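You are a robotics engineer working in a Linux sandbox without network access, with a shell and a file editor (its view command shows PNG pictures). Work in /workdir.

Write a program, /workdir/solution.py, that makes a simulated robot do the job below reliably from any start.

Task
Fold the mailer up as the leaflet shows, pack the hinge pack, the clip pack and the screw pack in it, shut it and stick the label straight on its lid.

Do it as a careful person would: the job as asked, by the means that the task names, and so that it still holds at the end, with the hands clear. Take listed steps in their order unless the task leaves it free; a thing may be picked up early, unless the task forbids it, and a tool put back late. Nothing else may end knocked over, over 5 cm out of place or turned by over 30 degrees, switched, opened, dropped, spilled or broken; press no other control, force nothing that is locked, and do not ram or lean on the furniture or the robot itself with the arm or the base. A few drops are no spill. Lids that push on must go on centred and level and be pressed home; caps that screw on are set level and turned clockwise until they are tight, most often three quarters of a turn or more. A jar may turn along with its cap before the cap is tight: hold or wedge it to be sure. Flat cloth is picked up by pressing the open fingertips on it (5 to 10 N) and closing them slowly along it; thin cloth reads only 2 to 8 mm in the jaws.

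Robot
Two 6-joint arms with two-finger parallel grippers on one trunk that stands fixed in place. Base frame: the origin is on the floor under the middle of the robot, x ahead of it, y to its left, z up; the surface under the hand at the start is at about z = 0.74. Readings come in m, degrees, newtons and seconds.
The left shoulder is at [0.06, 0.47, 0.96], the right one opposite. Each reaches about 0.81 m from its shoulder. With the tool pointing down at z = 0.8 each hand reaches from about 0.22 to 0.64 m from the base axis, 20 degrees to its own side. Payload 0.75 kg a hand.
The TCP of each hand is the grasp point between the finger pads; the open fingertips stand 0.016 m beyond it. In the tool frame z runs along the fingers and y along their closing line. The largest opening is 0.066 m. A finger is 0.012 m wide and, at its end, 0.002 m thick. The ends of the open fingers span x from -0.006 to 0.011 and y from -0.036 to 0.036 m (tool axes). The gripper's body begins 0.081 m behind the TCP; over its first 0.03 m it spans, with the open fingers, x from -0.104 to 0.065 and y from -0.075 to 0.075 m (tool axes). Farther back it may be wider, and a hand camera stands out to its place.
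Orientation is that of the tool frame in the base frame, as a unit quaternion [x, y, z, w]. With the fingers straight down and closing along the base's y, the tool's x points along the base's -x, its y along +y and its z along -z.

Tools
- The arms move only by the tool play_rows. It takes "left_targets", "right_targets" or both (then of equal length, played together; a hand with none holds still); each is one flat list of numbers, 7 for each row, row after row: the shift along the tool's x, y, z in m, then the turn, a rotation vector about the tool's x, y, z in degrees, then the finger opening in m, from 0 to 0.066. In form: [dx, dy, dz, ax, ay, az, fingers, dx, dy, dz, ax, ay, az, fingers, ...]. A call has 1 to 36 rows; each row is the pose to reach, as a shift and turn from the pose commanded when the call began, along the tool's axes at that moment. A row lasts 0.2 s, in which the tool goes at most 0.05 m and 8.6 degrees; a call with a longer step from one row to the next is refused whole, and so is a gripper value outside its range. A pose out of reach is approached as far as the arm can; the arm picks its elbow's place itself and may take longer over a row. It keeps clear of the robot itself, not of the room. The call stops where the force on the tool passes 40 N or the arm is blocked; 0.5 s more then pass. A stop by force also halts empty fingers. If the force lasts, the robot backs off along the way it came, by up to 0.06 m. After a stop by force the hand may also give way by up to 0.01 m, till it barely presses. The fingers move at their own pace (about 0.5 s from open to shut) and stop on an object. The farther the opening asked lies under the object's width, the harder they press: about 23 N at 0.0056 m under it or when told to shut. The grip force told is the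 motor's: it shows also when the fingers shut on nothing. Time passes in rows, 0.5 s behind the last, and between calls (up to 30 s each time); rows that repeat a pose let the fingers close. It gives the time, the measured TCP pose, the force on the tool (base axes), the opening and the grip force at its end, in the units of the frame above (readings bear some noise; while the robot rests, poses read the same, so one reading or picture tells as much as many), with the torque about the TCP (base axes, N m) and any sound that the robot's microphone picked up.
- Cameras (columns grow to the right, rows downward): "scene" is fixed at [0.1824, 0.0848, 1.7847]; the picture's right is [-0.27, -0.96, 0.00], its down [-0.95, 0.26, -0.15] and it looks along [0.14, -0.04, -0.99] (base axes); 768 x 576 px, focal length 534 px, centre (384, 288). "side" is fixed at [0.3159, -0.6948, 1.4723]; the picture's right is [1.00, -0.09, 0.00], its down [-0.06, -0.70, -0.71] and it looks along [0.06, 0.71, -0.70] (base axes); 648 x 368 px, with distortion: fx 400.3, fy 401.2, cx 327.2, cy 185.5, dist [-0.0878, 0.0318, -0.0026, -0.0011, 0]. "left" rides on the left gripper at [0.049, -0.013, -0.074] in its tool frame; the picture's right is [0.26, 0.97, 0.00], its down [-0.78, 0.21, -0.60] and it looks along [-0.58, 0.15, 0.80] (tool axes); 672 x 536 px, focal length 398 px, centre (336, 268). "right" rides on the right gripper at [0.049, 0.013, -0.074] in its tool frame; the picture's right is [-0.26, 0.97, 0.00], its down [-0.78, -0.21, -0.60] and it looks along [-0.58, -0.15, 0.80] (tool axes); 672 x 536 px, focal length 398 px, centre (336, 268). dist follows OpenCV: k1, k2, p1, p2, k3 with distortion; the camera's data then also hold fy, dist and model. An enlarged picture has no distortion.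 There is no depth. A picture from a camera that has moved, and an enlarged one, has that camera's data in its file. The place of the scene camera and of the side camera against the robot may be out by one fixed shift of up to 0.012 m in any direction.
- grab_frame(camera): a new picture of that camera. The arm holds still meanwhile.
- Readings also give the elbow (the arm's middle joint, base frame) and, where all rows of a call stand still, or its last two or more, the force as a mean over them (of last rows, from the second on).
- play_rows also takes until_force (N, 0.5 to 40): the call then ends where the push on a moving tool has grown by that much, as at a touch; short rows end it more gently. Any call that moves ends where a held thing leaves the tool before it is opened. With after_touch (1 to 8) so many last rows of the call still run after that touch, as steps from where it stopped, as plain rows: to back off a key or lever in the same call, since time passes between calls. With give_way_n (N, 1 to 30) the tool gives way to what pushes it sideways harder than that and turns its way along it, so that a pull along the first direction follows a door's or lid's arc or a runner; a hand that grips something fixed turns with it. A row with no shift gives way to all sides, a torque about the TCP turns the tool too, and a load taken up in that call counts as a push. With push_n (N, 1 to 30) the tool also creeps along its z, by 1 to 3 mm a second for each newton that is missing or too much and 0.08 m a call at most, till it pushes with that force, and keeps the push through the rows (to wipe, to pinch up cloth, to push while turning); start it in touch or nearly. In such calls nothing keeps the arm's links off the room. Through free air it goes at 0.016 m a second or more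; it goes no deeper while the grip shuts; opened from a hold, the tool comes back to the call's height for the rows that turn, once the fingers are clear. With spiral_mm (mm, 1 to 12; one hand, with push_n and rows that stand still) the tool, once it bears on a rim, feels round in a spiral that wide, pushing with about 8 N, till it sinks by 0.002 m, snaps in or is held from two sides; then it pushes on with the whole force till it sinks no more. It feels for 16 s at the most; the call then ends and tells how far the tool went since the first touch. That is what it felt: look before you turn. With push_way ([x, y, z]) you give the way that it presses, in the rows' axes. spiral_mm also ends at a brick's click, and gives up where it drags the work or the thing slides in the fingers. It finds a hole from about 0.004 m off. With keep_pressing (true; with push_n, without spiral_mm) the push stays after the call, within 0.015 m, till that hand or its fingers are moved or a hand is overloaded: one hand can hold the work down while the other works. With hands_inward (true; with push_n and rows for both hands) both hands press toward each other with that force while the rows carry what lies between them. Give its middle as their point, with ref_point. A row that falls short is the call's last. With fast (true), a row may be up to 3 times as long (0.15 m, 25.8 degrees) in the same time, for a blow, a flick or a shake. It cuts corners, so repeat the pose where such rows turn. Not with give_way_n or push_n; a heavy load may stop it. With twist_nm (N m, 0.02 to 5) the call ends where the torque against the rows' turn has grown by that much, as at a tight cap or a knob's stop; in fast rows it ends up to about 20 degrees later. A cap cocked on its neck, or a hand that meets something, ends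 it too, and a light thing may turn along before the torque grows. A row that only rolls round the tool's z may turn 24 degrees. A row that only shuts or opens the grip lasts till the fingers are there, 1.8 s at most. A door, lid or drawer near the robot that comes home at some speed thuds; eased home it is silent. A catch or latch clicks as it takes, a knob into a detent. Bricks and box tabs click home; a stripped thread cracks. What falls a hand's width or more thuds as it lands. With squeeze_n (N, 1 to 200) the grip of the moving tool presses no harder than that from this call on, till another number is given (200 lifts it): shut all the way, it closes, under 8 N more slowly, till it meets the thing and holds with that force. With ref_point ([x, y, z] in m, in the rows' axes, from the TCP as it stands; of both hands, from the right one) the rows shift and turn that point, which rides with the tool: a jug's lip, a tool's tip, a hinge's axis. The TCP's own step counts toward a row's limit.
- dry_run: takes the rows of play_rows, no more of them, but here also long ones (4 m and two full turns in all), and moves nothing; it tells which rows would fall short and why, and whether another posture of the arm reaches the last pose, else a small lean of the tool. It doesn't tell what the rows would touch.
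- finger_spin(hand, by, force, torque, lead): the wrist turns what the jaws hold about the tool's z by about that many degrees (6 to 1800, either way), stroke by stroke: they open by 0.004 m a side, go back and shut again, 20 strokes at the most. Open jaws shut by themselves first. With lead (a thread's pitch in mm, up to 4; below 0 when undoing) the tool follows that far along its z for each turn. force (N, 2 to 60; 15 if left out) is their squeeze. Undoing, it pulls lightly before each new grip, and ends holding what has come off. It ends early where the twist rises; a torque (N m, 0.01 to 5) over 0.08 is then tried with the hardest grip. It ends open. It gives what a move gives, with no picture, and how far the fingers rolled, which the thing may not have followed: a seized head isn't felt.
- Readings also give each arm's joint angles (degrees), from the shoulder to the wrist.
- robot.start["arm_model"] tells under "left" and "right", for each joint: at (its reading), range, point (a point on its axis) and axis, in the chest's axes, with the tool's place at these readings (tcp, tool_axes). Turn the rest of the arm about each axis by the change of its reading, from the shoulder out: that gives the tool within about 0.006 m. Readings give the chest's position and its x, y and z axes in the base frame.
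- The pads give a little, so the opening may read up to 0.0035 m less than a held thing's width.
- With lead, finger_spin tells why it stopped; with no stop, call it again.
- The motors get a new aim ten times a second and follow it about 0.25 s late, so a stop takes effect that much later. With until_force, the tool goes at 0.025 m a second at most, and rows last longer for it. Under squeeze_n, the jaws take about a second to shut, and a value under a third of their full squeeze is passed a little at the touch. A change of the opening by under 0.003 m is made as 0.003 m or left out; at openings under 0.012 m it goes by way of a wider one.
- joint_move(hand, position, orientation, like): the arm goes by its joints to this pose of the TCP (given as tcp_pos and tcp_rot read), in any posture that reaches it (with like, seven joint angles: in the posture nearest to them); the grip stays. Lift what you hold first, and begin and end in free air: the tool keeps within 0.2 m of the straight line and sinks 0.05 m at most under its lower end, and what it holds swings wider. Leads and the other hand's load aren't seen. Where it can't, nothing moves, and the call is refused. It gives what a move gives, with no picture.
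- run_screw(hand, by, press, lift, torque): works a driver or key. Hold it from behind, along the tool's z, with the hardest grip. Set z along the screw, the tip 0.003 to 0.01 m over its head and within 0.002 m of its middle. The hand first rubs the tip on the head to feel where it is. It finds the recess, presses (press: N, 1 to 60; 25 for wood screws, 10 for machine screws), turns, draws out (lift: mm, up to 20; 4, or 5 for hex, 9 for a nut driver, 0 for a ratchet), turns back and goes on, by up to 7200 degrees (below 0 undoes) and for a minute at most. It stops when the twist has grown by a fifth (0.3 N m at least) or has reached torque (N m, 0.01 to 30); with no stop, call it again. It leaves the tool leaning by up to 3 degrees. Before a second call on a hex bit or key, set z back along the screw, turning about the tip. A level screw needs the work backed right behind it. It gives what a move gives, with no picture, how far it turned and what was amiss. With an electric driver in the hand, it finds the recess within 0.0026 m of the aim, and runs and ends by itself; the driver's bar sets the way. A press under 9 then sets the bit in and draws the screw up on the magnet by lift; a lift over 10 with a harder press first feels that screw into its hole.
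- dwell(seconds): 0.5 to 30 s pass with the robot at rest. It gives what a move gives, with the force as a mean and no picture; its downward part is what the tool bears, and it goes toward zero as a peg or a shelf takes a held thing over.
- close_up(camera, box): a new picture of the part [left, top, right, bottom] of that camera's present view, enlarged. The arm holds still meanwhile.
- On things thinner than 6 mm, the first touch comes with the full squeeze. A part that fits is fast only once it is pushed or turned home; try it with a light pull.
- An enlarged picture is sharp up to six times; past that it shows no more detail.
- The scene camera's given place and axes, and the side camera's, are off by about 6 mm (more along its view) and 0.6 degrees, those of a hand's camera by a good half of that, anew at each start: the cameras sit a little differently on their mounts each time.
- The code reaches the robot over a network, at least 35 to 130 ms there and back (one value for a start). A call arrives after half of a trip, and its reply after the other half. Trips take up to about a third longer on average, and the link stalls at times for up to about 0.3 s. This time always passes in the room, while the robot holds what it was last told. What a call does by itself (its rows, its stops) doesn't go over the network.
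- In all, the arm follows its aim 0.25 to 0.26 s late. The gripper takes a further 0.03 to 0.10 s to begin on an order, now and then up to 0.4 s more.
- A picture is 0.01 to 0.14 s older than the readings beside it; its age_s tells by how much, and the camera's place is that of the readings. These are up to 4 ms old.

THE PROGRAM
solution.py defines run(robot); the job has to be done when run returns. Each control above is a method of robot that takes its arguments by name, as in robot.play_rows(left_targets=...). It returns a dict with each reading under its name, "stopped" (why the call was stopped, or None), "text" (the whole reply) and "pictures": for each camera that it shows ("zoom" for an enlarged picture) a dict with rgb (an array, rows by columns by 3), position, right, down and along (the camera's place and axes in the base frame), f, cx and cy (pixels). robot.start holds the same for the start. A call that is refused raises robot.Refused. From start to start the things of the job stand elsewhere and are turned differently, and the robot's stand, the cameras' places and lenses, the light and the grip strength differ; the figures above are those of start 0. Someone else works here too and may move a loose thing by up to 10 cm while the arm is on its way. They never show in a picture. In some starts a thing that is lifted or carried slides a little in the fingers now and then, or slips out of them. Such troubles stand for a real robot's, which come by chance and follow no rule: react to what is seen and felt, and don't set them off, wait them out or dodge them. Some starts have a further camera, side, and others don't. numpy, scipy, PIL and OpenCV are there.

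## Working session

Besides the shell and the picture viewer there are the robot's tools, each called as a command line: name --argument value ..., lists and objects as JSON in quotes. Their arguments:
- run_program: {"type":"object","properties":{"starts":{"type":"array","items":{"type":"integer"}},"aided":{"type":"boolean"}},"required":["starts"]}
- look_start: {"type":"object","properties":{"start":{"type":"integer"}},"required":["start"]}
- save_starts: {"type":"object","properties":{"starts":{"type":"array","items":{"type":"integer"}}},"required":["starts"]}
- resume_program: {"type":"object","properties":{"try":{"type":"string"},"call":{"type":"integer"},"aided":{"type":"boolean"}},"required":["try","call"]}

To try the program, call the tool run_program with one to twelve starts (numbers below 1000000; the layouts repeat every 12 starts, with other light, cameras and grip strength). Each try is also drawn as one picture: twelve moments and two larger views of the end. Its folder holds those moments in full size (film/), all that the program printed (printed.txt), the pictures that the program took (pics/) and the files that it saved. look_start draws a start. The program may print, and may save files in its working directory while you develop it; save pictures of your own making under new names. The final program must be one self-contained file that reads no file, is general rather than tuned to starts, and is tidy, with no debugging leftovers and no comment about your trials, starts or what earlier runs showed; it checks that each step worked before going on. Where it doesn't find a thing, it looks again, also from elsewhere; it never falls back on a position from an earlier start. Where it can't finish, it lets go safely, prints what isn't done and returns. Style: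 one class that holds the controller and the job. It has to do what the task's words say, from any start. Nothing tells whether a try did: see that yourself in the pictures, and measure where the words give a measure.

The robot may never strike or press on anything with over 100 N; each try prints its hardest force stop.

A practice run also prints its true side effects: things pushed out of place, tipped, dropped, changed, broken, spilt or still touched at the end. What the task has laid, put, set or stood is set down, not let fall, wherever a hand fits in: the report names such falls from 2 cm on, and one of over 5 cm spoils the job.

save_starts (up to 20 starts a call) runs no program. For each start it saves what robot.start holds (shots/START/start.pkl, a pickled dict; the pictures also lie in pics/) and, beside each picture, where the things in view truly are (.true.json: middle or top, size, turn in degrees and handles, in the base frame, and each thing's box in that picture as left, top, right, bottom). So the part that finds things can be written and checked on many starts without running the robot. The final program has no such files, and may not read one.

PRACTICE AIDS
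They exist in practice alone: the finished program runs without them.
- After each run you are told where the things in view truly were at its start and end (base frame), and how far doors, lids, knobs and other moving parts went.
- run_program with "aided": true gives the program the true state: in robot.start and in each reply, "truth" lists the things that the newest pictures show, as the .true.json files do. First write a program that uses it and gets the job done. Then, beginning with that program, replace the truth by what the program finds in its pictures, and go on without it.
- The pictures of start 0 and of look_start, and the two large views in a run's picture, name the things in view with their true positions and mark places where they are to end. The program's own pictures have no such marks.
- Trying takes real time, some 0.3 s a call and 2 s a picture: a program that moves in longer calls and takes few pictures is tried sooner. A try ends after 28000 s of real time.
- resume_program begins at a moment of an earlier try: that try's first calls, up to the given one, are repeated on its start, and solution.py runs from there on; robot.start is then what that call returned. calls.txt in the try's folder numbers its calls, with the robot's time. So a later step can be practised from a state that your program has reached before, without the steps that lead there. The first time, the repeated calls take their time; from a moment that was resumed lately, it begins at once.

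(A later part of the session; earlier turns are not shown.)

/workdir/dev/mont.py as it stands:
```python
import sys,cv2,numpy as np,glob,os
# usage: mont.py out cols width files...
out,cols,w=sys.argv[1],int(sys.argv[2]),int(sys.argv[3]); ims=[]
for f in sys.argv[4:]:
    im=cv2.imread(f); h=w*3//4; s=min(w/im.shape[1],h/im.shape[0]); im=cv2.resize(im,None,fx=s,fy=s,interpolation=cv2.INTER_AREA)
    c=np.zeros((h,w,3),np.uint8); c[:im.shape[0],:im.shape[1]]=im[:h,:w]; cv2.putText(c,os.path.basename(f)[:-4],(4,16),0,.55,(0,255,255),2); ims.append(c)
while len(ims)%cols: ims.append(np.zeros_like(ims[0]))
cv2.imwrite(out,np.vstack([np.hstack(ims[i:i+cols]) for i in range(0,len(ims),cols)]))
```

```bash
cd /workdir; cat src/b_ctl.py
```

```text
class Job:
    # ------------------------------------------------------------------ the arms
    def __init__(self, robot):
        self.robot, self.now = robot, robot.start
        self.todo = "placing the blank"                         # the step in hand
        self.table = TABLE
        self.origin, self.yaw = A([350, 0, TABLE]), -90.0       # the mailer's frame
        self.zero = {h: np.zeros(6) for h in HANDS}             # true less read joint angles
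        self.mount = {h: np.zeros(6) for h in HANDS}            # true less told place of a hand camera
        self.scene_fix = np.zeros(6)
        self.shift = {h: np.zeros(3) for h in HANDS}            # true less told place of a shoulder
        self.wrist = {h: np.zeros(6) for h in HANDS}            # true less told seat of the fingers
        self.folds = dict.fromkeys(list(PANELS)[1:], 0.0)       # the angle of each crease
        self.seen = dict(self.folds)                            # these angles at the last look
        self.room = ROOM                                        # points on other things, in the base frame
        self.grip, self.bent = {h: 66.0 for h in HANDS}, {h: 1 for h in HANDS}
        self.sent, self.goal, self.way, self.trim, self.push = {}, {}, {}, {}, {}
        self.clicks = 0                                         # how many the microphone has picked up
        self.locked = set()                                     # sides whose tabs have clicked
        self.packs = {}                                         # each pack's foot, yaw and size as last seen
        self.laid = set()                                       # packs that a hand has set in the mailer
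        self.adrift = set()                                     # hands whose command is not exactly known
        for h in HANDS:
            self.push[h] = np.zeros(3)
            self.rest(h)
        self.scene = View(robot.start["pictures"]["scene"])
        self.cast = {camera: self.colour_cast(View(robot.start["pictures"][camera])) for camera in ("scene", *HANDS)}

    def call(self, name, **arguments):
        try:
            reply = getattr(self.robot, name)(**arguments)
        except self.robot.Refused as refusal:
            raise Trouble(str(refusal)) from None
        if "left_tcp_pos" in reply:
            self.now = reply
        self.clicks += sum(heard.count("click") for heard in re.findall("heard:.*", reply["text"]))
        return reply

    def reading(self, h):
        tool = Rotation.from_quat(self.now[h + "_tcp_rot"]).as_matrix()
        return 1000 * A(self.now[h + "_tcp_pos"]) + tool @ TIP, tool

    def joints(self, h):
        """The joint angles as read, refined by the finer reading of the tool's pose."""
        coarse = np.delete(A(self.now[h + "_joint angles"], float), 2)
        fine = inverse(h, *self.reading(h), np.copysign(1, coarse[4]))
        return fine if fine is not None and abs(fine - coarse).max() < 1 else coarse

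    def opening(self, h):
        return 1000 * self.now[h + "_opening"]

    def stopped(self, h):
        """After a stop the robot commands the pose that it measured; an arm that rests on nothing has sagged since."""
        q = self.joints(h)
        self.sent[h] = forward(h, q - (self.push[h][2] > -10) * yielding(h, q, np.zeros(3))[0])
        self.adrift.add(h)

    def rest(self, h):
        """Takes the arm's present pose as its aim."""
        self.stopped(h)
        self.goal[h], self.way[h], self.trim[h], self.push[h] = self.joints(h), np.zeros(6), np.zeros(6), np.zeros(3)

    def anchor(self, h):
        """Rows are relative; in free air, this gives the hand the command that it is thought to have."""
        place, tool = self.sent[h]
        self.call("joint_move", hand=h, position=((place - tool @ TIP) / 1000).tolist(),
                  orientation=Rotation.from_matrix(tool).as_quat().tolist(),
                  like=np.insert(self.goal[h], 2, 0).tolist())
        self.adrift.discard(h)

    def rebend(self, h, bent):
        """Bends a wrist down (1) or up (-1), high over its own side of the table."""
        if self.bent[h] != bent:
            place = self.local([440, -330 * SIDE[h], self.table + 220])
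            tools = {1: pointing(25 * SIDE[h] - self.yaw, 78), -1: pointing(10 * SIDE[h] - self.yaw, 28, 90 * SIDE[h])}
            self.fly(**{h: (place, tools[-bent])})
            self.bent[h] = bent
            q = self.goal[h] = self.solve(h, place, tools[bent])
            self.sent[h] = forward(h, q - yielding(h, q, np.zeros(3))[0])
            self.anchor(h)

    def world(self, place):
        return self.origin + A(place, float) @ turn("z", self.yaw).T

    def local(self, place):
        return (A(place, float) - self.origin) @ turn("z", self.yaw)

    def true_pose(self, h, q):
        place, tool = forward(h, q + self.zero[h])
        return place + self.shift[h] + tool @ self.wrist[h][:3], tool @ rotation(self.wrist[h][3:])

    def pose_at(self, h, q):
        place, tool = self.true_pose(h, q)
        return self.local(place), turn("z", -self.yaw) @ tool

    def pose(self, h):
        """Where the fingertips truly are, in the mailer's frame."""
        return self.pose_at(h, self.joints(h))

    def aim(self, h):
        return self.pose_at(h, self.goal[h])

    def lag(self, h):
        return self.pose(h)[0] - self.aim(h)[0]

    def solve(self, h, place, tool):
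        tool = turn("z", self.yaw) @ tool @ rotation(-self.wrist[h][3:])
        q = inverse(h, self.world(place) - self.shift[h] - tool @ self.wrist[h][:3], tool, self.bent[h])
        return None if q is None else q - self.zero[h]

    def reach(self, h, place, tool):
        """Joint angles for a pose; at the end of the arm's reach the tool leans a little, away from the shoulder."""
        lean = unit(np.cross(tool[:, 2], place - self.local([60, -470 * SIDE[h], 960])))
        for angle in np.arange(0, 12, 0.5):
            q = self.solve(h, place, rotation(angle * lean) @ tool)
            if q is not None:
                return q
        raise Trouble(f"the {h} hand cannot reach {np.round(self.world(place))}")

    def easy(self, h, place, tool):
        """Whether a pose lies well within reach, with the wrist bent enough to be steered."""
        q = self.solve(h, place, tool)
        return q is not None and q[2] > 34 and abs(q[4]) > 24

    def path(self, h, stops, step=30, swing=6.5):
        """Rows (joints, opening, push) through stops of (place, tool axes, opening, push); None keeps one."""
        rows = []
        last = [*self.aim(h), self.grip[h], self.push[h]]
        for stop in stops:
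            stop = list(stop) + [None] * 4
            new = [a if b is None else A(b, float) for a, b in zip(last, stop)]
            spin = rotvec(last[1].T @ new[1])
            n = int(np.ceil(max(1, norm(new[0] - last[0]) / step, norm(spin) / swing,
                                norm(new[3] - last[3]) / 4) - 1e-3))
            for u in np.arange(1, n + 1) / n:
                q = self.reach(h, last[0] + u * (new[0] - last[0]), last[1] @ rotation(u * spin))
                rows.append((q, float(new[2]), last[3] + u * (new[3] - last[3])))
            last = new
        return rows

    @staticmethod
    def sweep(h, q0, q1):
        """Joint angles, row by row, of a quick move through free air."""
        places, tools = zip(*(forward(h, q) for q in np.linspace(q0, q1, 11)))
        pace = max(norm(np.diff(places, axis=0)).max() / 72,
                   max(norm(rotvec(a.T @ b)) for a, b in zip(tools, tools[1:])) / 17)
        n = int(np.ceil(10 * pace)) + 1
        return [q0 + u * (q1 - q0) for u in (np.r_[0.5, np.arange(1.5, n - 1), n - 1] / (n - 1) if n > 1 else [1])]

    def obstacles(self, h, but=None):
        """Points on all that a hand has to keep clear of, but for the pack of that name."""
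        card = np.vstack([DOTS[key] @ axes[:, :2].T + shift + 1.5 * axes[:, 2]
                          for key, (axes, shift, _) in panels(self.folds).items()])
        place, tool = self.aim(OTHER[h])
        return np.vstack([card[card[:, 2] > 6], place + HAND @ tool.T, self.local(self.room)]
                         + [self.local(self.pack_top(name)) for name in self.packs if name != but])

    def route(self, h, place, tool, grip=None, load=None):
        """Rows that take the arm by its joints to a pose, with a detour where the direct way is not clear."""
        grip = self.grip[h] if grip is None else grip
        start, goal, points = self.goal[h], self.reach(h, place, tool), self.obstacles(h, load)
        width = max(grip, self.grip[h], self.opening(h))

        def near(q):
            place, tool = self.pose_at(h, q)
            ways = [(0, 0, 70), (0, -50, 90), (90 * SIDE[h], -30, 60), -90 * tool[:, 2],
                    (0, -40, 170), (120 * SIDE[h], -60, 150)]
            if load:
                ways = [(0, 0, 30), (70 * SIDE[h], 0, 10), (90 * SIDE[h], -60, 20), (0, -70, 20), *ways[:2]]
            return [q] + [v for v in (self.solve(h, place + way, tool) for way in ways) if v is not None]

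        def risk(q0, q1):
            count = 2 + int(abs(q1 - q0).max() / 3)
            poses = [self.pose_at(h, q) for q in np.linspace(q0, q1, count)[1:-1]]
            return sum(max(0, 22 - min(clearance(points, *pose, width, bool(load)), pose[0][2] + 5)) ** 2 / 20
                       for pose in poses) + abs(q1 - q0).max() / 30

        legs = [(start, goal)]
        if risk(start, goal) > abs(goal - start).max() / 30 + 3:
            outs, ins = ([(risk(q, v), v) for v in near(q)] for q in (start, goal))
            (_, out), (_, into) = min(product(outs, ins), key=lambda p: p[0][0] + p[1][0] + risk(p[0][1], p[1][1]))
            legs = [(a, b) for a, b in ((start, out), (out, into), (into, goal)) if a is not b]
        rows = [q for a, b in legs for q in [*self.sweep(h, a, b), b]][:-1]
        return [(q, grip, np.zeros(3)) for q in rows]

    def play(self, plans, ways=None, resume=6, **options):
        """Plays rows for one hand or both, with each joint's sag and friction made up for."""
        count = max(map(len, plans.values()))
        for first in range(0, count, 36):
            targets = {}
            for h, plan in plans.items():
                origin, axes = self.sent[h]
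                origin, targets[h + "_targets"] = origin - axes @ TIP, []
                for k in range(first, min(first + 36, count)):
                    q, self.grip[h], self.push[h] = plan[min(k, len(plan) - 1)]
                    self.way[h] = ways[h] if ways else np.clip(self.way[h] + (q - self.goal[h]) / 0.1, -1, 1)
                    self.goal[h] = q
                    sag, band = yielding(h, q, turn("z", self.yaw) @ self.push[h])
                    place, tool = self.sent[h] = forward(h, q - sag + band * self.way[h] + self.trim[h])
                    shift = (place - tool @ TIP - origin) @ axes / 1000
                    targets[h + "_targets"] += [*map(float, shift), *map(float, rotvec(axes.T @ tool)),
                                                float(np.clip(self.grip[h] / 1000, 0, 0.066))]
            reply = self.call("play_rows", **targets, **options)
            if "held thing" in (reply["stopped"] or "") and resume:
                # Card that yields between the fingers is taken for a thing that slips: go on from there.
                done = first + int(re.search(r"row (\d+)", reply["stopped"])[1]) - 1
                for h in HANDS:
                    self.stopped(h)
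                rest = {h: plans.get(h, [])[done:] or [(self.goal[h], self.grip[h], self.push[h])] for h in HANDS}
                return self.play(rest, resume=resume - 1, **options)
            astray = any(norm(self.lag(h)) > 35 + 5 * norm(self.push[h][:2]) for h in plans)
            if reply["stopped"] or "out of reach" in reply["text"] or astray:
                for h in HANDS if reply["stopped"] else plans:
                    self.rest(h)
                raise Trouble(reply["stopped"] or "a hand fell short of its way")

    def go(self, h, *stops, step=30, swing=6.5, **options):
        """Takes a hand through stops. If the other holds the mailer down, it takes up the sideways push."""
        plans, other = {h: self.path(h, stops, step, swing)}, OTHER[h]
        if self.push[other][2] < -10:
            plans[other] = [(self.goal[other], self.grip[other],
                             self.push[other] + 0.8 * (self.push[h] - push) * [1, 1, 0])
                            for *_, push in plans[h]]
        self.play(plans, **options)

    def fly(self, **poses):
        """Takes hands through free air to (place, tool axes[, opening])."""
        for h in poses:
            self.trim[h] = np.zeros(6)
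        self.play({h: self.route(h, *pose) for h, pose in poses.items()}, fast=True)
        for h in self.adrift & set(poses):
            self.anchor(h)

    def settle(self, *hands, within=0.8):
        """Trims the command of hands in free air till they stand where they should."""
        for most in (16, 13, 10, 8):
            plans, ways = {}, {}
            for h in (h for h in hands if norm(self.lag(h)) > within):
                if norm(self.lag(h)) > most:
                    raise Trouble(f"something is in the {h} hand's way")
                error = self.goal[h] - self.joints(h)
                error *= abs(error) > [0.04, 0.04, 0.05, 0.1, 0.1, 0.3]
                back = (error != 0) & (error * self.way[h] <= 0)
                self.trim[h] = self.trim[h] + np.clip(np.where(back, 0.5, 1) * error, -1, 1)
                plans[h] = [(self.goal[h], self.grip[h], self.push[h])]
                ways[h] = np.where(back, np.sign(error), self.way[h])
            if not plans:
                break
            self.play(plans, ways)

    def park(self, *hands):
        """Takes hands up and aside, out of the scene camera's way."""
        for h in hands:
            self.rebend(h, 1)
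        poses = {h: (self.local([300, -400 * SIDE[h], self.table + 230]), pointing(55 * SIDE[h] - self.yaw, 75))
                 for h in hands}
        if self.adrift or any(norm(self.aim(h)[0] - place) > 1 for h, (place, _) in poses.items()):
            self.fly(**poses)

    def venture(self, step):
        """Does a step; if it meets with trouble, says so and draws the hands back."""
        try:
            step()
        except Trouble as trouble:
            print(f"Trouble with {self.todo}: {trouble}")
            self.let_go()

    def let_go(self):
        """Takes all pushes off and draws the hands back from the work, the one that holds it down last."""
        for h in sorted(HANDS, key=lambda h: -self.push[h][2]):
            place, tool = self.aim(h)
            ways = (-65 * tool[:, 2] + 10 * UP, 65 * UP, 30 * UP) if place[2] < 170 else ()
            for way in ways:
                try:
                    self.go(h, (None, None, None, 0 * UP), (None, None, min(66, self.opening(h) + 10)), (None,),
                            (place + way,), step=12)
                    break
                except Trouble:
                    place = self.aim(h)[0]
```

```bash
cd /workdir; cat src/d_place.py src/i_job.py src/z_run.py
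```

```text
    # ------------------------------------------------------------------ placing the blank
    def press(self, force, inward=0, height=30, **poses):
        """Comes down on (place, tool axes[, opening]) and keeps pressing there."""
        self.fly(**{h: (p[0] + height * UP, p[1], p[2] if len(p) > 2 else 0) for h, p in poses.items()})
        self.play({h: self.path(h, [(p[0] + [0, 0, 8],)], 13) for h, p in poses.items()})
        self.settle(*poses)
        self.play({h: self.path(h, [(p[0],), (None, None, None, inward - force * UP)]) for h, p in poses.items()})
        for _ in range(3):
            sunk = {h: self.lag(h)[2] for h in poses if self.lag(h)[2] < -2.5}
            if not sunk:
                return
            if any(self.pose(h)[0][2] < poses[h][0][2] - 12 for h in sunk):
                break
            self.play({h: self.path(h, [(self.aim(h)[0] + [0, 0, depth],)]) for h, depth in sunk.items()})
        raise Trouble("a hand finds nothing to press on")

    def release(self, *hands, up=30):
        """Takes the push off, parts the fingers, which may have caught the card, and lifts the hands."""
        self.play({h: self.path(h, [(None, None, None, 0 * UP), (None, None, max(10, self.grip[h])), (None,),
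                                    (self.aim(h)[0] + up * UP,)], 15) for h in hands})

    def fingertip_for(self, h, track):
        """The steepest tool axes with which a hand can follow these places over the table, or None."""
        if self.world(track)[:, 0].min() < 270:
            return None
        tools = (pointing(55 * SIDE[h] - self.yaw, pitch, 30 * SIDE[h]) for pitch in (85, 72, 60))
        return next((tool for tool in tools if all(self.easy(h, place, tool) for place in track)), None)

    def plan_drag(self):
        """Tracks and tool axes for two fingertips that drag the flat blank a stretch towards its home."""
        middle, rest = A([0, 62, 0.0]), wrap(-90 - self.yaw)
        spots = A([(x, y, 3) for x in range(-200, 201, 20) for y in range(-90, 241, 20)
                   if depth_in(OUTLINE, (x, y)) > 16])
        for most, farthest in ((65, 150), (45, 150), (30, 100), (15, 80), (0, 50)):
            angle = np.clip(rest, -most, most)
            goal = [*HOME, 0] + turn("z", -90) @ middle - [55 * min(1, abs(rest - angle) / 20), 0, -self.table]
            shift = self.local(goal) - middle
            shift *= min(1, farthest / (norm(shift) + 1e-6))
            tracks = np.stack([middle + u * shift + (spots - middle) @ turn("z", u * angle).T
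                               for u in np.linspace(0, 1, 5)], 1)
            options = [[(track, tool) for track in tracks
                        for tool in [self.fingertip_for(h, track)] if tool is not None] for h in HANDS]
            pairs = sorted(product(*options), key=lambda pair: (
                abs(norm(pair[0][0][0] - pair[1][0][0]) - 240) + 0.5 * norm(pair[0][0][0] + pair[1][0][0] - 2 * middle)
                + 400 * (pair[0][1][2, 2] + pair[1][1][2, 2])))
            for (left, left_tool), (right, right_tool) in pairs:
                if (self.world(left) - self.world(right))[:, 1].min() > 110 and all(
                        clearance(a + HAND @ left_tool.T, b, right_tool) > 32 for a, b in zip(left, right)):
                    return {"left": (left, left_tool), "right": (right, right_tool)}
        raise Trouble("the blank is out of reach")

    def drag(self, tracks, force=12):
        """Presses fingertips on the card and slides it along their tracks."""
        self.press(force, **{h: (track[0], tool) for h, (track, tool) in tracks.items()})
        count = int(max(norm(np.diff(track, axis=0)).max() for track, _ in tracks.values()) / 10) + 1
        plans = {}
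        for h, (track, _) in tracks.items():
            track = track - track[0] + self.aim(h)[0]
            places = np.vstack([np.linspace(a, b, count + 1)[1:] for a, b in zip(track, track[1:])])
            ways = np.repeat(np.diff(track, axis=0), count, 0)
            pushes = 0.3 * force * ways / (norm(ways)[:, None] + 2) - [0, 0, force]
            plans[h] = self.path(h, [(place, None, None, push) for place, push in zip(places, pushes)])
        self.play(plans)
        for _ in range(3):
            lags = {h: self.lag(h) * [1, 1, 0] for h in tracks if norm(self.lag(h)[:2]) > 3}
            more = {h: min(force / 7, 0.8 * norm(lag) / self.give(h, unit(lag))) * unit(lag) for h, lag in lags.items()}
            if more:
                self.play({h: self.path(h, [(None, None, None, self.push[h] - more[h]), (None,)]) for h in more})
        self.release(*tracks)

    def end_spot(self, h):
        """Where, and with what tool axes, shut fingers can press on their own end of the mailer.

        On a rolled wall the fingers stand side by side: one under the other would dig into its top."""
        if self.folds["inner", SIDE[h]] > 80:
            return posed(h, (86, -28, 61), 180, 28)
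        return self.floor_spot(h)

    def floor_spot(self, h):
        flat = max(self.folds[name, SIDE[h]] for name in ("outer", *EARS)) < 30
        place, tool = posed(h, (80 if flat else 45, -14, 3), 180, 78, -90)
        return place, turn("x", 6) @ tool

    def press_top(self, h):
        """Presses on the top of the rolled wall at the hand's own end."""
        self.press(16, inward=[-1.3 * SIDE[h], 0, 0], **{h: (*self.end_spot(h), 30)})

    def hold_end(self, h):
        """Holds the mailer down at the hand's own end: by its floor, astride a rolled wall where there is room.

        Once it is packed, it is held by that wall's top."""
        if self.folds["inner", SIDE[h]] <= 80 or abs(self.origin[1]) > 70:
            self.press(18, **{h: self.floor_spot(h)})
        elif any(map(self.in_mailer, self.packs)):
            self.press_top(h)
        else:
            place, tool = posed(h, (103, -14, 3), 180, 90, -90)
            self.press(20, height=75, **{h: (place, turn("x", 6) @ tool, 60)})

    def bring(self, goal):
        """Slides the mailer till it lies square at that place; it takes two hands to turn it or once it is packed."""
        for _ in range(4):
            shift, angle = self.local([*goal, self.table]), wrap(-90 - self.yaw)
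            if norm(shift) < 14 and abs(angle) < 5.5:
                return
            if abs(angle) > 4 or any(map(self.in_mailer, self.packs)):
                spots, angle = {h: self.end_spot(h) for h in HANDS}, np.clip(angle, -25, 25)
            else:
                h = "left" if self.origin[1] + goal[1] > 30 else "right"
                spots, angle = {h: posed(h, (15, -12, 3), 150, 84, -120)}, 0
            self.drag({h: (A([u * shift + turn("z", u * angle) @ place for u in (0, 0.5, 1)]),
                           turn("z", angle) @ tool) for h, (place, tool) in spots.items()})
            carried = {name: self.local(self.packs[name][0]) for name in self.packs if self.in_mailer(name)}
            self.origin, self.yaw = self.world(shift), self.yaw + angle
            self.packs.update({name: (self.world(foot), self.packs[name][1] + angle, self.packs[name][2])
                               for name, foot in carried.items()})
            self.look()

    def at_home(self):
        return norm(self.origin[:2] - HOME) < 9 and abs(wrap(self.yaw + 90)) < 3

    def get_ready(self):
        """Calibrates hands and cameras on the flat blank and brings it before the robot, lid away."""
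        self.find_blank()
        for _ in range(5):
            before, at_home = self.world(OUTLINE @ np.eye(2, 3)), self.at_home()
            views = self.survey()
            view = self.find_blank()
            if norm(self.world(OUTLINE @ np.eye(2, 3)) - before).max() > 3:
                continue
            good = self.calibrate(views)
            self.fix_scene(view)
            if good and at_home:
                return
            for _ in range(10):
                if self.at_home():
                    break
                self.venture(lambda: self.drag(self.plan_drag()))
                self.find_blank()
        raise Trouble("the blank could not be placed and measured")

    # ------------------------------------------------------------------ the job
    def achieve(self, what, where, step, done, *doubtful, holder=None, tries=4):
        """Does a step, with the mailer at that place and held down, till a look at it shows that it has worked."""
        def held_step():
            self.bring(where)
            if holder:
                self.hold_end(holder)
                self.ang('held', holder)
            step(attempt)
            if holder:
                self.release(holder, up=max(40, 85 - self.aim(holder)[0][2]))

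        self.todo = what
        for attempt in self.attempts(what, tries):
            self.venture(held_step)
            self.look(*doubtful)
            if done():
                return
        raise Trouble(f"{tries} tries did not do it")

    def fold_end(self, h, where, roomy):
        """Folds the ears of one end in, raises its side wall at the roomy place and rolls it over them."""
        side = SIDE[h]
        self.achieve(f"the {h} ears", where, lambda attempt: self.fold_ears(h, attempt), lambda: self.ears_in(h),
                     *[(name, side) for name in EARS], "front", "back", holder=OTHER[h])
        self.achieve(f"the {h} side wall", roomy, lambda attempt: self.raise_side(h, attempt),
                     lambda: self.folds["outer", side] > 42, ("outer", side), holder=OTHER[h])
        self.achieve(f"the {h} inner wall", where, lambda attempt: self.close_side(h, attempt),
                     lambda: side in self.locked and self.folds["outer", side] > 80, ("outer", side), holder=OTHER[h])
        self.folds.update(side_folds(side, SIDE_STATES[-1]), front=90.0, back=89.0)

    def fold_tray(self):
        self.achieve("raising the lid", HOME, self.lift_back, lambda: self.folds["back"] > 25, "back")
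        self.achieve("the front wall", LEFT_WORK, lambda _: self.raise_front(),
                     lambda: self.folds["front"] > 84, "front", tries=6)
        self.achieve("the back wall", self.clear_of_feeder(LEFT_WORK, *BACK_HOLD), self.crease_back,
                     lambda: self.folds["back"] > 85.5, "back")
        self.fold_end("left", LEFT_WORK, LEFT_WORK)
        place, tool = self.stroke("right", ("outer", 1), OUTER, 0)[:2]
        self.fold_end("right", RIGHT_WORK, self.clear_of_feeder(RIGHT_WORK, place + [30, 0, 0], tool))

    def pack(self, name):
        def done():
            self.locate(name)
            return name in self.laid and self.stowed(name)

        self.locate(name)
        self.achieve(f"the {name}", RIGHT_WORK, lambda _: self.stow("left", name), done, tries=6)

    def shut(self):
        self.achieve("the tuck flap", RIGHT_WORK, lambda attempt: self.crease_tuck("left", 116 + 5 * attempt),
                     lambda: self.look_aside("tuck", 45, 170, 50) > 50, holder="right")
        for h in HANDS:
            self.achieve(f"the {h} wing", RIGHT_WORK, lambda attempt: self.crease_wing(h, 170 + 2 * attempt),
                         lambda: self.folds["wing", SIDE[h]] > 78, ("wing", SIDE[h]))
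        self.achieve("shutting the lid", RIGHT_WORK, lambda attempt: self.shut_lid("left", attempt),
                     self.lid_is_shut, "lid")

    def work(self):
        self.get_ready()
        self.view_room()
        self.make_room()
        self.fold_tray()
        for name in PACKS:
            self.pack(name)
        self.shut()
        self.achieve("the label", LABEL_WORK, lambda _: self.stick_label(), self.labelled)
        self.achieve("pressing the label down", LABEL_WORK, lambda _: self.dab_label("left"), self.lid_is_shut)
        self.park(*HANDS)

    def finish(self):
        """Does the job; where it cannot be finished, lets go and tells what is left."""
        try:
            self.work()
        except Trouble as trouble:
            print(f"Not done: {self.todo} and all that follows ({trouble}).")
            self.let_go()
            with suppress(Trouble):
                self.park(*HANDS)
        else:
            print("The mailer is folded, packed, shut and labelled.")


def run(robot):
    Job(robot).finish()
```

```bash
cd /workdir; cat src/c_see.py; cat src/dev.py
```

```text
    # ------------------------------------------------------------------ seeing the folded mailer
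    def placed(self, state):
        """Axes, shift and flat outline of each panel in the base frame."""
        frame, origin = turn("z", state["yaw"]), A([state["x"], state["y"], self.table])
        return {key: (frame @ axes, origin + frame @ shift, shape)
                for key, (axes, shift, shape) in panels(state).items()}

    def sketch(self, view, state):
        """The mailer as a view from above would show it: 1 on its faces and 2 on cut edges that face up."""
        image, parts = np.zeros(view.rgb.shape[:2], np.uint8), []
        for key, (axes, shift, shape) in self.placed(state).items():
            face = shape @ axes[:, :2].T + shift
            cuts = CUTS[key] @ axes.T + shift
            along = cuts[:, 1] - cuts[:, 0]
            upward = np.cross(along, axes[:, 2]) / norm(along)[:, None]
            upward *= np.sign(((cuts[:, 0] - face.mean(0)) * upward).sum(1))[:, None]
            parts.append((face[:, 2].max(), [face, face + 3 * axes[:, 2]], cuts[upward[:, 2] > 0.6]))
        for _, faces, cuts in sorted(parts, key=lambda part: part[0]):
            for face in np.round(16 * view.pixel(A(faces)) - 8).astype(np.int32):
                cv2.fillPoly(image, [face], 1, shift=4)
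            cv2.polylines(image, np.round(16 * view.pixel(cuts) - 8).astype(np.int32), False, 2, 2, shift=4)
        return image

    def hidden(self, view):
        """The part of a view that the arms hide."""
        if view.hand:
            return self.finger_mask(view, 7)
        mask = np.zeros(view.rgb.shape[:2], np.uint8)
        for h in HANDS:
            q = self.joints(h)
            (place, tool), links = self.true_pose(h, q), chain(h, q + self.zero[h])[1][1:4]
            wider = np.outer([1, 1, 1, 0, 0, 0, 0], [0, self.opening(h) / 2, 0]) + 5
            parts = [place + A(list(product(*zip(low - more, high + more)))) @ tool.T
                     for (low, high), more in zip(HAND_BOXES, wider)]
            parts += [(ends[:, None] + 110 * (CUBE - UP / 2)).reshape(-1, 3) for ends in (links[:2], links[1:])]
            for part in parts:
                cv2.fillConvexPoly(mask, cv2.convexHull(view.pixel(part).clip(-9999, 9999).astype(np.int32)), 1)
        return mask

    def evidence(self, view):
        """Per pixel: what speaks for a face of the card and for a cut edge; what is hidden; how brown it is."""
        red, blue, hidden = view.soft[..., 0], view.soft[..., 2], self.hidden(view)
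        ground = view.point(np.moveaxis(np.indices(red.shape)[::-1], 0, -1).astype(float), self.table)
        warmth = (red - blue) / (red + blue + 10)
        nearby = (abs(ground[..., :2] - [400, 0]) < [250, 480]).all(-1) | bool(view.hand)
        rough = (self.cardness(view.soft) > 0.5) & nearby
        if rough.mean() < 0.003:
            raise Trouble("the mailer is not to be seen")
        card, table = np.median(warmth[rough]), np.median(warmth[~rough])
        brown = (warmth - table) / (card - table)
        face = np.clip((brown - 0.68) / 0.3, -0.5, 0.5) * rough - 0.5 * ~rough
        grey = view.soft.mean(2)
        dashes = np.sqrt(cv2.cornerMinEigenVal(grey, 5).clip(0)) / (cv2.blur(grey, (7, 7)) + 25)
        return face * (hidden == 0), cv2.GaussianBlur(dashes, (0, 0), 1.2) * rough / 0.012, hidden, brown.clip(0, 1)

    def refine(self, view, evidence, state, expected, spread):
        """Draws the mailer's outline and cut edges onto those in the view; also gives the share of outline found."""
        (_, dashes, hidden, brown), keys = evidence, list(state)

        def rim(values, offset=0):
            axes, shift, _ = zip(*self.placed(dict(zip(keys, values))).values())
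            axes, shift = A(axes)[RIM_PANEL], A(shift)[RIM_PANEL]
            points = (axes @ (RIM + offset * UP)[..., None])[..., 0] + shift
            return points, (axes @ RIM_ALONG[..., None])[..., 0], axes[..., 2]

        def misfit(values):
            error = ((view.pixel(rim(values, offset)[0]) - at) * normal).sum(1)[good]
            return np.r_[np.arcsinh(error / leeway) / 2,
                         (values - [expected[k] for k in keys]) / [spread[k] for k in keys]]

        values = A([state[key] for key in keys])
        for reach in (9, 5, 3.5):
            image, (points, along, thick) = self.sketch(view, dict(zip(keys, values))), rim(values)
            across = unit(np.cross(along, points - view.place))
            drawn = [map_coordinates(image, view.pixel(points + k * across).T[::-1] - 0.5, order=0)
                     for k in (-2.8, 0, 2.8)]
            shown = map_coordinates(hidden, view.pixel(points).T[::-1] - 0.5, order=0) == 0
            outward = across * np.where(drawn[2] == 0, 1, -1)[:, None]
            cut, outline = drawn[1] == 2, (drawn[0] == 0) != (drawn[2] == 0)
            offset = 1.5 * np.sign((thick * outward).sum(1))[:, None]
            edge = view.edges(brown, rim(values, offset)[0], along, outward, reach)
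            offset *= ~cut[:, None]
            ridge = view.edges(dashes, points, along, outward, reach, ridge=True)
            at, normal, leeway = np.where(cut[:, None], ridge[0], edge[0]), edge[1], reach / 4
            good = np.where(cut, ridge[2] > 1.5, outline & (edge[2] > 0.13)) & shown
            values = least_squares(misfit, values, max_nfev=5).x
        return dict(zip(keys, values)), (edge[2] > 0.13)[outline & shown].sum() / ((outline & shown).sum() + 1)

    def fit(self, view, doubtful=()):
        """Fits the mailer's frame and creases to a view and tells how well; doubtful creases may be at any angle."""
        evidence = face, dashes, hidden, _ = self.evidence(view)
        cut = (np.maximum(face, 0) + np.minimum(dashes, 2.5) - 0.8) * (hidden == 0)
        area, creases = (norm(self.origin - view.place) / view.f) ** 2, self.folds
        state = expected = {"x": self.origin[0], "y": self.origin[1], "yaw": self.yaw, **creases}
        spread = {**dict.fromkeys(creases, 1.5), "front": 6, "back": 6, "x": 30, "y": 30, "yaw": 30}
        choices = {key: [side_folds(key[1], angles) for angles in SIDE_STATES] if key[0] == "outer"
                   else LID_STATES if key == "lid"
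                   else [{key: a} for a in np.arange(-30 if key[0] in EARS else 0, 120, 2.0)] for key in doubtful}
        spread.update({key: 30 for choice in choices.values() for key in choice[0]})
        if self.locked:             # a rolled side holds the walls upright
            spread.update(front=1.5, back=3)
            choices.update(front=[], back=[])

        def score(state):
            image = self.sketch(view, state)
            strain = sum(4 * abs(state[key] - angle) / spread[key] for key, angle in creases.items())
            return area * (face[image == 1].sum() + cut[image == 2].sum()) - strain

        for step in (8, 4, 4, 2):
            for key in (key for key in state if spread[key] > 2):
                changes = [{key: state[key] + way * step / (1 + (key == "yaw"))} for way in (0, -1, 1)]
                state = max(({**state, **change} for change in changes + choices.get(key, []) * (step > 2)), key=score)
        for side in (-1, 1):
            if state["outer", side] > 72:       # a side stands that steep only when it is rolled
                state.update(side_folds(side, SIDE_STATES[-1]))
                creases.update(side_folds(side, SIDE_STATES[-1]))
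                spread.update(side_folds(side, [1.5] * 3))
        expected = {key: state[key] if spread[key] > 6 else value for key, value in expected.items()}
        state, share = self.refine(view, evidence, state, expected, spread)
        self.origin, self.yaw = A([state.pop("x"), state.pop("y"), self.table]), state.pop("yaw")
        self.folds = {key: state[key] if spread[key] > 2 else angle for key, angle in creases.items()}
        return share

    def seek_mailer(self, about):
        """Finds the mailer, as far as it is folded, anywhere on the table and within a quarter turn of that yaw."""
        view = self.scene_view()
        face = self.evidence(view)[0]
        card = cv2.morphologyEx((face > 0).astype(np.uint8), cv2.MORPH_CLOSE, np.ones((5, 5), np.uint8))
        _, _, sizes, middles = cv2.connectedComponentsWithStats(card)
        seen, found = view.point(middles[1 + sizes[1:, 4].argmax()], self.table + 30), []
        for yaw in np.arange(-90, 90, 5.0) + about:
            state = {"x": seen[0], "y": seen[1], "yaw": yaw, **self.folds}
            drawn = view.point(np.argwhere(self.sketch(view, state)).mean(0)[::-1], self.table + 30)
            state["x"], state["y"] = (2 * seen - drawn)[:2]
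            gain = face[self.sketch(view, state) > 0].sum() * (1 - abs(yaw - about) / 1200)
            found.append((gain, state["x"], state["y"], wrap(yaw)))
        _, x, y, self.yaw = max(found)
        self.origin = A([x, y, self.table])

    def look(self, *doubtful):
        """Takes the hands away and measures the mailer anew; seeks it if it is not where it was."""
        self.park(*HANDS)
        folds, yaw, results = self.folds, self.yaw, []
        for about, self.folds, more in ((None, folds, ()), (yaw, folds, ()), (yaw, folds, ("front", "back")),
                                        (yaw, self.seen, ("front", "back")), (yaw + 180, folds, ())):
            if about is not None:
                self.seek_mailer(about)
            view = self.scene_view(self.world([0, 40, 30]), 600)
            results.append((self.fit(view, (*doubtful, *more)), self.origin, self.yaw, self.folds))
            if results[-1][0] > 0.75:
                break
        share, self.origin, self.yaw, self.folds = max(results, key=lambda result: result[0])
        if share < 0.6:
            raise Trouble("the mailer is not as it should be")
        self.seen = dict(self.folds)

    def check_place(self):
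        """Makes sure, past the hands, that the mailer still lies where it was."""
        known = origin, yaw, _ = self.origin, self.yaw, self.folds
        share = self.fit(self.scene_view(self.world([0, 40, 30]), 600))
        moved = share < 0.5 or norm(self.origin - origin) > 7 or abs(self.yaw - yaw) > 4
        self.origin, self.yaw, self.folds = known
        if moved:
            raise Trouble("the mailer has been moved")

    def view_room(self):
        """Notes the post bin and the label feeder as things to keep clear of."""
        view, inside = self.scene_view(), True
        for height in (35, 90):
            colours, grid = self.plan_view(view, self.table + height, 14)
            red, green, blue = np.moveaxis(colours, -1, 0)
            inside = inside & (green - blue > 0.55 * (green + 15)) & (red > 0.95 * green) & (grid[..., 0] > 520)
        rim = grid[cv2.morphologyEx(inside.astype(np.uint8), cv2.MORPH_OPEN, np.ones((2, 2), np.uint8)) > 0]
        x, y, _, yaw = self.find_label()[:4]
        feeder = A(list(product(range(-60, 61, 15), range(-20, 101, 15), [40, FEEDER_HEIGHT]))) @ turn("z", yaw).T
        self.room = np.vstack([ROOM, feeder + [x, y, self.table]]
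                              + [np.c_[rim, np.full(len(rim), self.table + height)] for height in (35, 90)])


import pickle, os, time, traceback
np.set_printoptions(precision=2, suppress=True, linewidth=200)
def print(*a):
    with open('log.txt', 'a') as f: f.write(' '.join(map(str, a)) + '\n')
def _enc(o):
    if isinstance(o,View): return {'__view__':{k:v for k,v in vars(o).items() if k!='soft'}}
    if isinstance(o,dict): return {k:_enc(v) for k,v in o.items()}
    if isinstance(o,(list,tuple)): return type(o)(_enc(v) for v in o)
    return o
def _dec(o):
    if isinstance(o,dict):
        if '__view__' in o:
            v=View.__new__(View); v.hand=None; v.cast=1; v.__dict__.update(o['__view__']); v.soft=cv2.GaussianBlur(v.rgb.astype(np.float32),(0,0),0.7)/v.cast; return v
        return {k:_dec(v) for k,v in o.items()}
    if isinstance(o,(list,tuple)): return type(o)(_dec(v) for v in o)
    return o
def dump(o,p): pickle.dump(_enc(o),open(p,'wb'))
def undump(p): return _dec(pickle.load(open(p,'rb')))
AB={'left':'L','right':'R','front':'f','back':'b','outer':'o','inner':'i','wall':'w','top':'t','ear':'e'}
class Dev(Job):
    def __init__(s, robot, load=None):
        s.T={}; s.n=0; s.k=0; s.t0=time.time()
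        if load:
            s.folds={}; s.cast=dict.fromkeys(('scene',*HANDS),1); s.room=ROOM; s.clicks=0; s.locked=set(); s.laid=set(); s.packs={}; s.bent={h:1 for h in HANDS}; s.__dict__.update(undump(load)); s.folds={**dict.fromkeys(list(PANELS)[1:],0.),**s.folds}; s.seen=dict(s.folds); s.robot=robot; s.k=0; s.trace=0; s.t0=time.time()
        else:
            super().__init__(robot); s.cams=dict(robot.start['pictures'])
            for t in robot.start.get('truth') or []: s.T[t['name']]=dict(t,t=0)
    def call(s,name,**a):
        r=super().call(name,**a); s.n+=1
        for t in r.get('truth') or []: s.T[t['name']]=dict(t,t=s.now['t'])
        if r.get('stopped'): print('STOP',s.n,r['stopped'])
        for l in r.get('text','').split('\n'):
            if name not in ('grab_frame','close_up') and l.strip() and not l.startswith(('t:','left_','right_','left joints','right joints','chest','truth','stops so far','stopped in')): print('TEXT',s.n,s.now['t'],l[:200])
        return r
    def play(s,plans,*a,**k):
        for h,p in plans.items():
            Q=A([r[0] for r in p])
            if abs(Q[:,4]).min()<18 and not k.get('fast'): print('near singular',s.n,h,Q[abs(Q[:,4]).argmin()].round())
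        try: super().play(plans,*a,**k)
        finally:
            if not k.get('fast'):
                print(f"~ {s.n} t={s.now['t']:.1f} "+' | '.join(f"{h[0]} p={s.pose(h)[0].round(1)} e={s.lag(h).round(1)} F={s.push[h].round(1)} op={s.opening(h):.0f}" for h in HANDS if h in plans or norm(s.push[h])>0))
    def check(s,name):
        d={k:v for k,v in s.__dict__.items() if k!='robot'}; dump(d,f'ck_{name}.pkl'); print(f'== checkpoint {name} call {s.n} t={s.now["t"]}')
    def show(s,tag,*hs):
        for h in hs:
            p,R=s.pose(h); a,Ra=s.aim(h)
            print(f"{tag} t={s.now['t']} {h[0]} p={np.round(p,1)} err={np.round(p-a,1)} rot={np.round(rotvec(R@Ra.T),1)} op={s.opening(h):.1f}")
    def snap(s,name,cams=('scene',),at=(0,30,30),size=420):
        s.k+=1
        for c in cams:
            if c in HANDS: p=s.call('grab_frame',camera=c)['pictures'][c]
            else:
                C=View(s.cams[c]); P=s.world(at); u,v=C.pixel(P); hh,ww=C.rgb.shape[:2]
                w=min(size*C.f/norm(P-C.place)/2,ww/2,hh/2*4/3); h=w*.75; u=np.clip(u,w,ww-w); v=np.clip(v,h,hh-h)
                p=s.call('close_up',camera=c,box=[int(u-w),int(v-h),int(u+w),int(v+h)])['pictures']['zoom']
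            cv2.imwrite(f's{s.k:03d}_{name}_{c}.png'.replace(' ','_'),p['rgb'][:,:,::-1])
        s.state(name)
    def state(s,tag=''):
        o=[]
        for n,t in sorted(s.T.items()):
            if 'now' in t and t['t']>=s.now['t']-.01 and abs(t['now'])>.5: o.append(''.join(AB.get(w,w) for w in n.split()[1:])+f"={t['now']:.0f}")
        m=s.T.get('mailer')
        if m: print(f'  #{s.k}',tag,'box',np.round(s.local(A(m['centre'])*1000)),round(wrap(m['yaw']-s.yaw)),'tilt',m['tilt'],'' if m['t']>=s.now['t']-.01 else '(old)',' '.join(o))
def run(robot):
    try: main(robot)
    except Exception: print("\n".join(l[:160] for l in traceback.format_exc().split("\n") if "^^" not in l))
def lower(place,tool,g):
    y=tool[:,1]*np.sign(tool[2,1]); return A(place,float)+y*(g/2+2)
def _ang(s,tag='',*cams):
    if not s.T: return
    s.snap(str(tag),cams=[c for c in ('side','scene') if c in s.cams]+list(cams),size=440)
Dev.ang=_ang
def _angle(s,name):
    s.call('grab_frame',camera='scene'); t=s.T.get('mailer '+name)
    return round(t['now'],1) if t and t['t']>=s.now['t']-.01 else None
Dev.angle=_angle
NAMES={'front':'front wall','back':'back wall','lid':'lid','tuck':'tuck flap'}
for m_,n_ in ((-1,'left'),(1,'right')):
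    for k_,t_ in (('front ear','front ear'),('back ear','back ear'),('wing','lid wing'),('outer','outer wall'),('top','wall top'),('inner','inner wall')): NAMES[k_,m_]=n_+' '+t_
def _true(s): return {k:s.T['mailer '+n]['now'] for k,n in NAMES.items() if 'mailer '+n in s.T and s.T['mailer '+n]['t']>=s.now['t']-.01}
Dev.true=_true
def _keep(s,name,view,doubt=()):
    s.k+=1; cv2.imwrite(f's{s.k:03d}_{name}.png',view.rgb[:,:,::-1])
    dump(dict(hid=s.hidden(view),doubt=doubt,view=view,T=s.T,true=s.true(),origin=s.origin,yaw=s.yaw,folds=dict(s.folds),table=s.table),f'g{s.k:03d}_{name}.pkl')
Dev.keep=_keep
def load(robot,name='cal',run='024'):
    import glob
    F=[(abs(undump(f)['now']['t']-robot.start['t']),f) for f in glob.glob(f'/workdir/runs/{run}_start*/ck_{name}.pkl')]
    print('load',min(F)); return Dev(robot,load=min(F)[1])
def _fit(j,v,doubt=()):
    before=j.origin,j.yaw,dict(j.folds); j.lastview=None
    q=Job.fit(j,v,doubt); j.lastq=q
    if j.T:
        after=j.origin,j.yaw,j.folds; j.origin,j.yaw,j.folds=before
        j.call("grab_frame",camera="scene"); j.keep('_'.join(map(nm,doubt))[:30] or 'look',v,doubt); j.origin,j.yaw,j.folds=after; j.state('look')
    else:
        j.k+=1; cv2.imwrite(f's{j.k:03d}_look.png',v.rgb[:,:,::-1])
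        dump(dict(hid=j.hidden(v),doubt=doubt,view=v,T={},true={},origin=before[0],yaw=before[1],folds=before[2],table=j.table),f'g{j.k:03d}_look.pkl')
    T=j.true()
    print('     fit',round(q,3),j.origin[:2].round(1),round(j.yaw,1),' '.join(f"{nm(k)}={a:.0f}"+(f"({T[k]:.0f})" if k in T else '') for k,a in j.folds.items() if k in doubt or k in ('front','back') or (k[0] in ('top','inner') and ('outer',k[1]) in doubt)))
    return q
Dev.fit=_fit
def nm(k): return k if isinstance(k,str) else k[0].replace(' ear','E')+'LR'[k[1]>0]

class Enough(Exception): pass
def _attempts(j,what,tries):
    skip=getattr(j,'skip',None); first=0
    if getattr(j,'ending',0): raise Enough
    if skip: j.skip=None; first=int(skip[-1])
    if getattr(j,'until',None) and j.until in what: j.ending=1
    for a in range(first,tries):
        print('=====',what,a,j.n,j.now['t']); j.check(f'{what}{a}'.replace(' ','_')); yield a
Dev.attempts=_attempts
def _skipper(name):
    def f(j,*a,**k):
        skip=getattr(j,'skip',None)
        if skip and not (name=='achieve' and a[0].replace(' ','_')==skip[:-1]): return
        return getattr(Job,name)(j,*a,**k)
    setattr(Dev,name,f)
for n_ in ('achieve','get_ready','view_room','make_room','locate'): _skipper(n_)
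def resume(robot,until=None):
    import glob
    F=sorted((abs(float(l.split('t=')[1])-robot.start['t']),f,l.split()[2]) for f in glob.glob('/workdir/runs/*/log.txt') if f>'/workdir/runs/089' for l in open(f) if l.startswith('== checkpoint') and l.split()[2][-1].isdigit())
    T=robot.start['t']; G=[]
    for d,f,n in F:
        if d>40: break
        c=undump(os.path.dirname(f)+f'/ck_{n}.pkl'); L=open(os.path.dirname(f)+'/calls.txt').read().split('\n') if os.path.exists(os.path.dirname(f)+'/calls.txt') else []
        if any(l.startswith(f"{c['n']} {T:.1f} s") for l in L): G.append((d,os.path.dirname(f)+f'/ck_{n}.pkl',n))
    F=sorted(G,key=lambda g:g[1])[::-1]
    print('resume',F[0]); j=Dev(robot,load=F[0][1]); j.skip=F[0][2]; j.until=until; j.ending=0
    return j
def finish(j):
    try: j.work(); print('ALL DONE')
    except Enough: print('ENOUGH')
    except Trouble as t:
        print('NOT DONE',j.todo,t); j.let_go()
    j.snap('end',size=400); j.check('end')
```

```bash
cd /workdir; for s in 170 171 177; do echo "== $s"; cat runs/131_start$s/printed.txt; ls runs/131_start$s runs/131_start$s/film | tr '\n' ' '; ls runs/131_start$s/pics | grep png | tr '\n' ' '; echo; done; cat pic.sh; tail -40 runs/131_start170/calls.txt | cut -c1-200
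```

```text
== 170
Trouble with the back wall: stopped in row 2 (right hand): the force on the tool passed its limit at 42 N (the readings are from after the stop); the commanded pose is now the measured one
Trouble with the left ears: the mailer is not to be seen
Not done: the left ears and all that follows (the mailer is not to be seen).
runs/131_start170: calls.txt film film.png pics printed.txt solution.py  runs/131_start170/film: 00_0s.png 01_36s.png 02_72s.png 03_89s.png 04_121s.png 05_166s.png 06_184s.png 07_222s.png 08_312s.png 09_371s.png 10_444s.png 11_510s.png 000_left.png 000_right.png 000_scene.png 000_side.png 004_scene.png 005_zoom.png 008_left.png 012_left.png 015_left.png 019_left.png 022_left.png 026_left.png 029_left.png 033_left.png 038_right.png 041_right.png 045_right.png 048_right.png 052_right.png 055_right.png 059_right.png 062_right.png 065_scene.png 066_zoom.png 084_scene.png 085_zoom.png 101_scene.png 102_zoom.png 105_left.png 109_left.png 112_left.png 116_left.png 119_left.png 123_left.png 126_left.png 130_left.png 134_right.png 138_right.png 141_right.png 145_right.png 148_right.png 151_right.png 155_right.png 158_right.png 160_scene.png 161_zoom.png 162_scene.png 163_scene.png 164_zoom.png 165_scene.png 166_zoom.png 167_scene.png 168_zoom.png 169_scene.png 170_zoom.png 173_left.png 189_scene.png 190_zoom.png 191_scene.png 192_zoom.png 193_scene.png 194_zoom.png 240_zoom.png 252_zoom.png 294_zoom.png 309_zoom.png 339_zoom.png 359_zoom.png 374_zoom.png 375_zoom.png 
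== 171
Trouble with the left inner wall: stopped in row 6 (left hand): the force on the tool passed its limit at 40 N (the readings are from after the stop); the commanded pose is now the measured one
Trouble with the left inner wall: stopped in row 6 (left hand): the force on the tool passed its limit at 43 N (the readings are from after the stop); the commanded pose is now the measured one
Not done: the left inner wall and all that follows (4 tries did not do it).
runs/131_start171: calls.txt film film.png pics printed.txt solution.py  runs/131_start171/film: 00_0s.png 01_47s.png 02_92s.png 03_131s.png 04_178s.png 05_262s.png 06_428s.png 07_539s.png 08_668s.png 09_782s.png 10_915s.png 11_1021s.png 000_left.png 000_right.png 000_scene.png 000_side.png 004_scene.png 005_zoom.png 008_left.png 012_left.png 015_left.png 019_left.png 022_left.png 026_left.png 030_left.png 033_left.png 038_right.png 042_right.png 045_right.png 049_right.png 052_right.png 056_right.png 060_right.png 063_right.png 066_scene.png 067_zoom.png 085_scene.png 086_zoom.png 101_scene.png 102_zoom.png 105_left.png 109_left.png 112_left.png 116_left.png 119_left.png 123_left.png 126_left.png 130_left.png 134_right.png 138_right.png 141_right.png 145_right.png 148_right.png 151_right.png 155_right.png 158_right.png 160_scene.png 161_zoom.png 162_scene.png 163_scene.png 164_zoom.png 165_scene.png 166_zoom.png 167_scene.png 168_zoom.png 169_scene.png 170_zoom.png 215_zoom.png 231_zoom.png 270_zoom.png 302_zoom.png 321_zoom.png 336_zoom.png 370_zoom.png 410_zoom.png 452_zoom.png 453_scene.png 454_zoom.png 455_scene.png 456_zoom.png 466_zoom.png 497_zoom.png 498_scene.png 499_zoom.png 512_zoom.png 543_zoom.png 544_scene.png 545_zoom.png 559_zoom.png 598_zoom.png 599_scene.png 600_zoom.png 
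== 177
Not done: the left inner wall and all that follows (4 tries did not do it).
runs/131_start177: calls.txt film film.png pics printed.txt solution.py  runs/131_start177/film: 00_0s.png 01_46s.png 02_103s.png 03_158s.png 04_182s.png 05_290s.png 06_365s.png 07_513s.png 08_638s.png 09_784s.png 10_1001s.png 11_1047s.png 000_left.png 000_right.png 000_scene.png 000_side.png 004_scene.png 005_zoom.png 008_left.png 012_left.png 015_left.png 019_left.png 022_left.png 026_left.png 029_left.png 033_left.png 038_right.png 041_right.png 045_right.png 048_right.png 052_right.png 055_right.png 059_right.png 062_right.png 065_scene.png 066_zoom.png 084_scene.png 085_zoom.png 102_scene.png 103_zoom.png 106_left.png 110_left.png 113_left.png 117_left.png 120_left.png 124_left.png 127_left.png 130_left.png 135_right.png 138_right.png 142_right.png 145_right.png 149_right.png 152_right.png 155_right.png 159_right.png 161_scene.png 162_zoom.png 163_scene.png 164_scene.png 165_zoom.png 166_scene.png 167_zoom.png 168_scene.png 169_zoom.png 170_scene.png 171_zoom.png 174_left.png 185_scene.png 186_zoom.png 187_scene.png 188_zoom.png 189_scene.png 190_zoom.png 193_left.png 209_scene.png 210_zoom.png 211_scene.png 212_zoom.png 213_scene.png 214_zoom.png 262_zoom.png 272_zoom.png 311_zoom.png 343_zoom.png 366_zoom.png 404_zoom.png 419_zoom.png 460_zoom.png 498_zoom.png 499_scene.png 500_zoom.png 514_zoom.png 553_zoom.png 554_scene.png 555_zoom.png 569_zoom.png 608_zoom.png 609_scene.png 610_zoom.png 624_zoom.png 661_zoom.png 662_scene.png 663_zoom.png 
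#!/bin/bash
# pic.sh run_start cols width glob... -> tmp/a.png
cd /workdir/runs/$1; c=$2; w=$3; shift 3; python3 ../../dev/mont.py ../../tmp/a.png $c $w $(for g in "$@"; do ls $g 2>/dev/null; done)
295 437.2 s dwell
296 439.8 s play_rows
297 441.2 s play_rows
298 443.9 s play_rows
299 446.2 s play_rows
300 446.3 s close_up
301 449.8 s play_rows
302 450.8 s play_rows
303 451.6 s play_rows
304 452.5 s play_rows
305 453.3 s play_rows
306 454.1 s play_rows
307 456.2 s play_rows
308 458.0 s play_rows
309 459.6 s play_rows
310 463.4 s play_rows
311 464.5 s play_rows
312 465.5 s play_rows
313 466.4 s play_rows
314 469.0 s play_rows
315 471.7 s play_rows
316 475.4 s play_rows
317 476.3 s joint_move
318 477.1 s joint_move
319 477.2 s close_up
320 484.8 s play_rows
321 485.8 s play_rows
322 486.6 s play_rows
323 487.5 s play_rows
324 488.4 s play_rows
325 489.3 s play_rows
326 490.8 s play_rows
327 493.0 s play_rows
328 494.0 s play_rows
329 495.1 s play_rows
330 496.1 s play_rows
331 503.1 s play_rows
332 509.7 s play_rows
333 509.8 s close_up
334 510.0 s close_up
```

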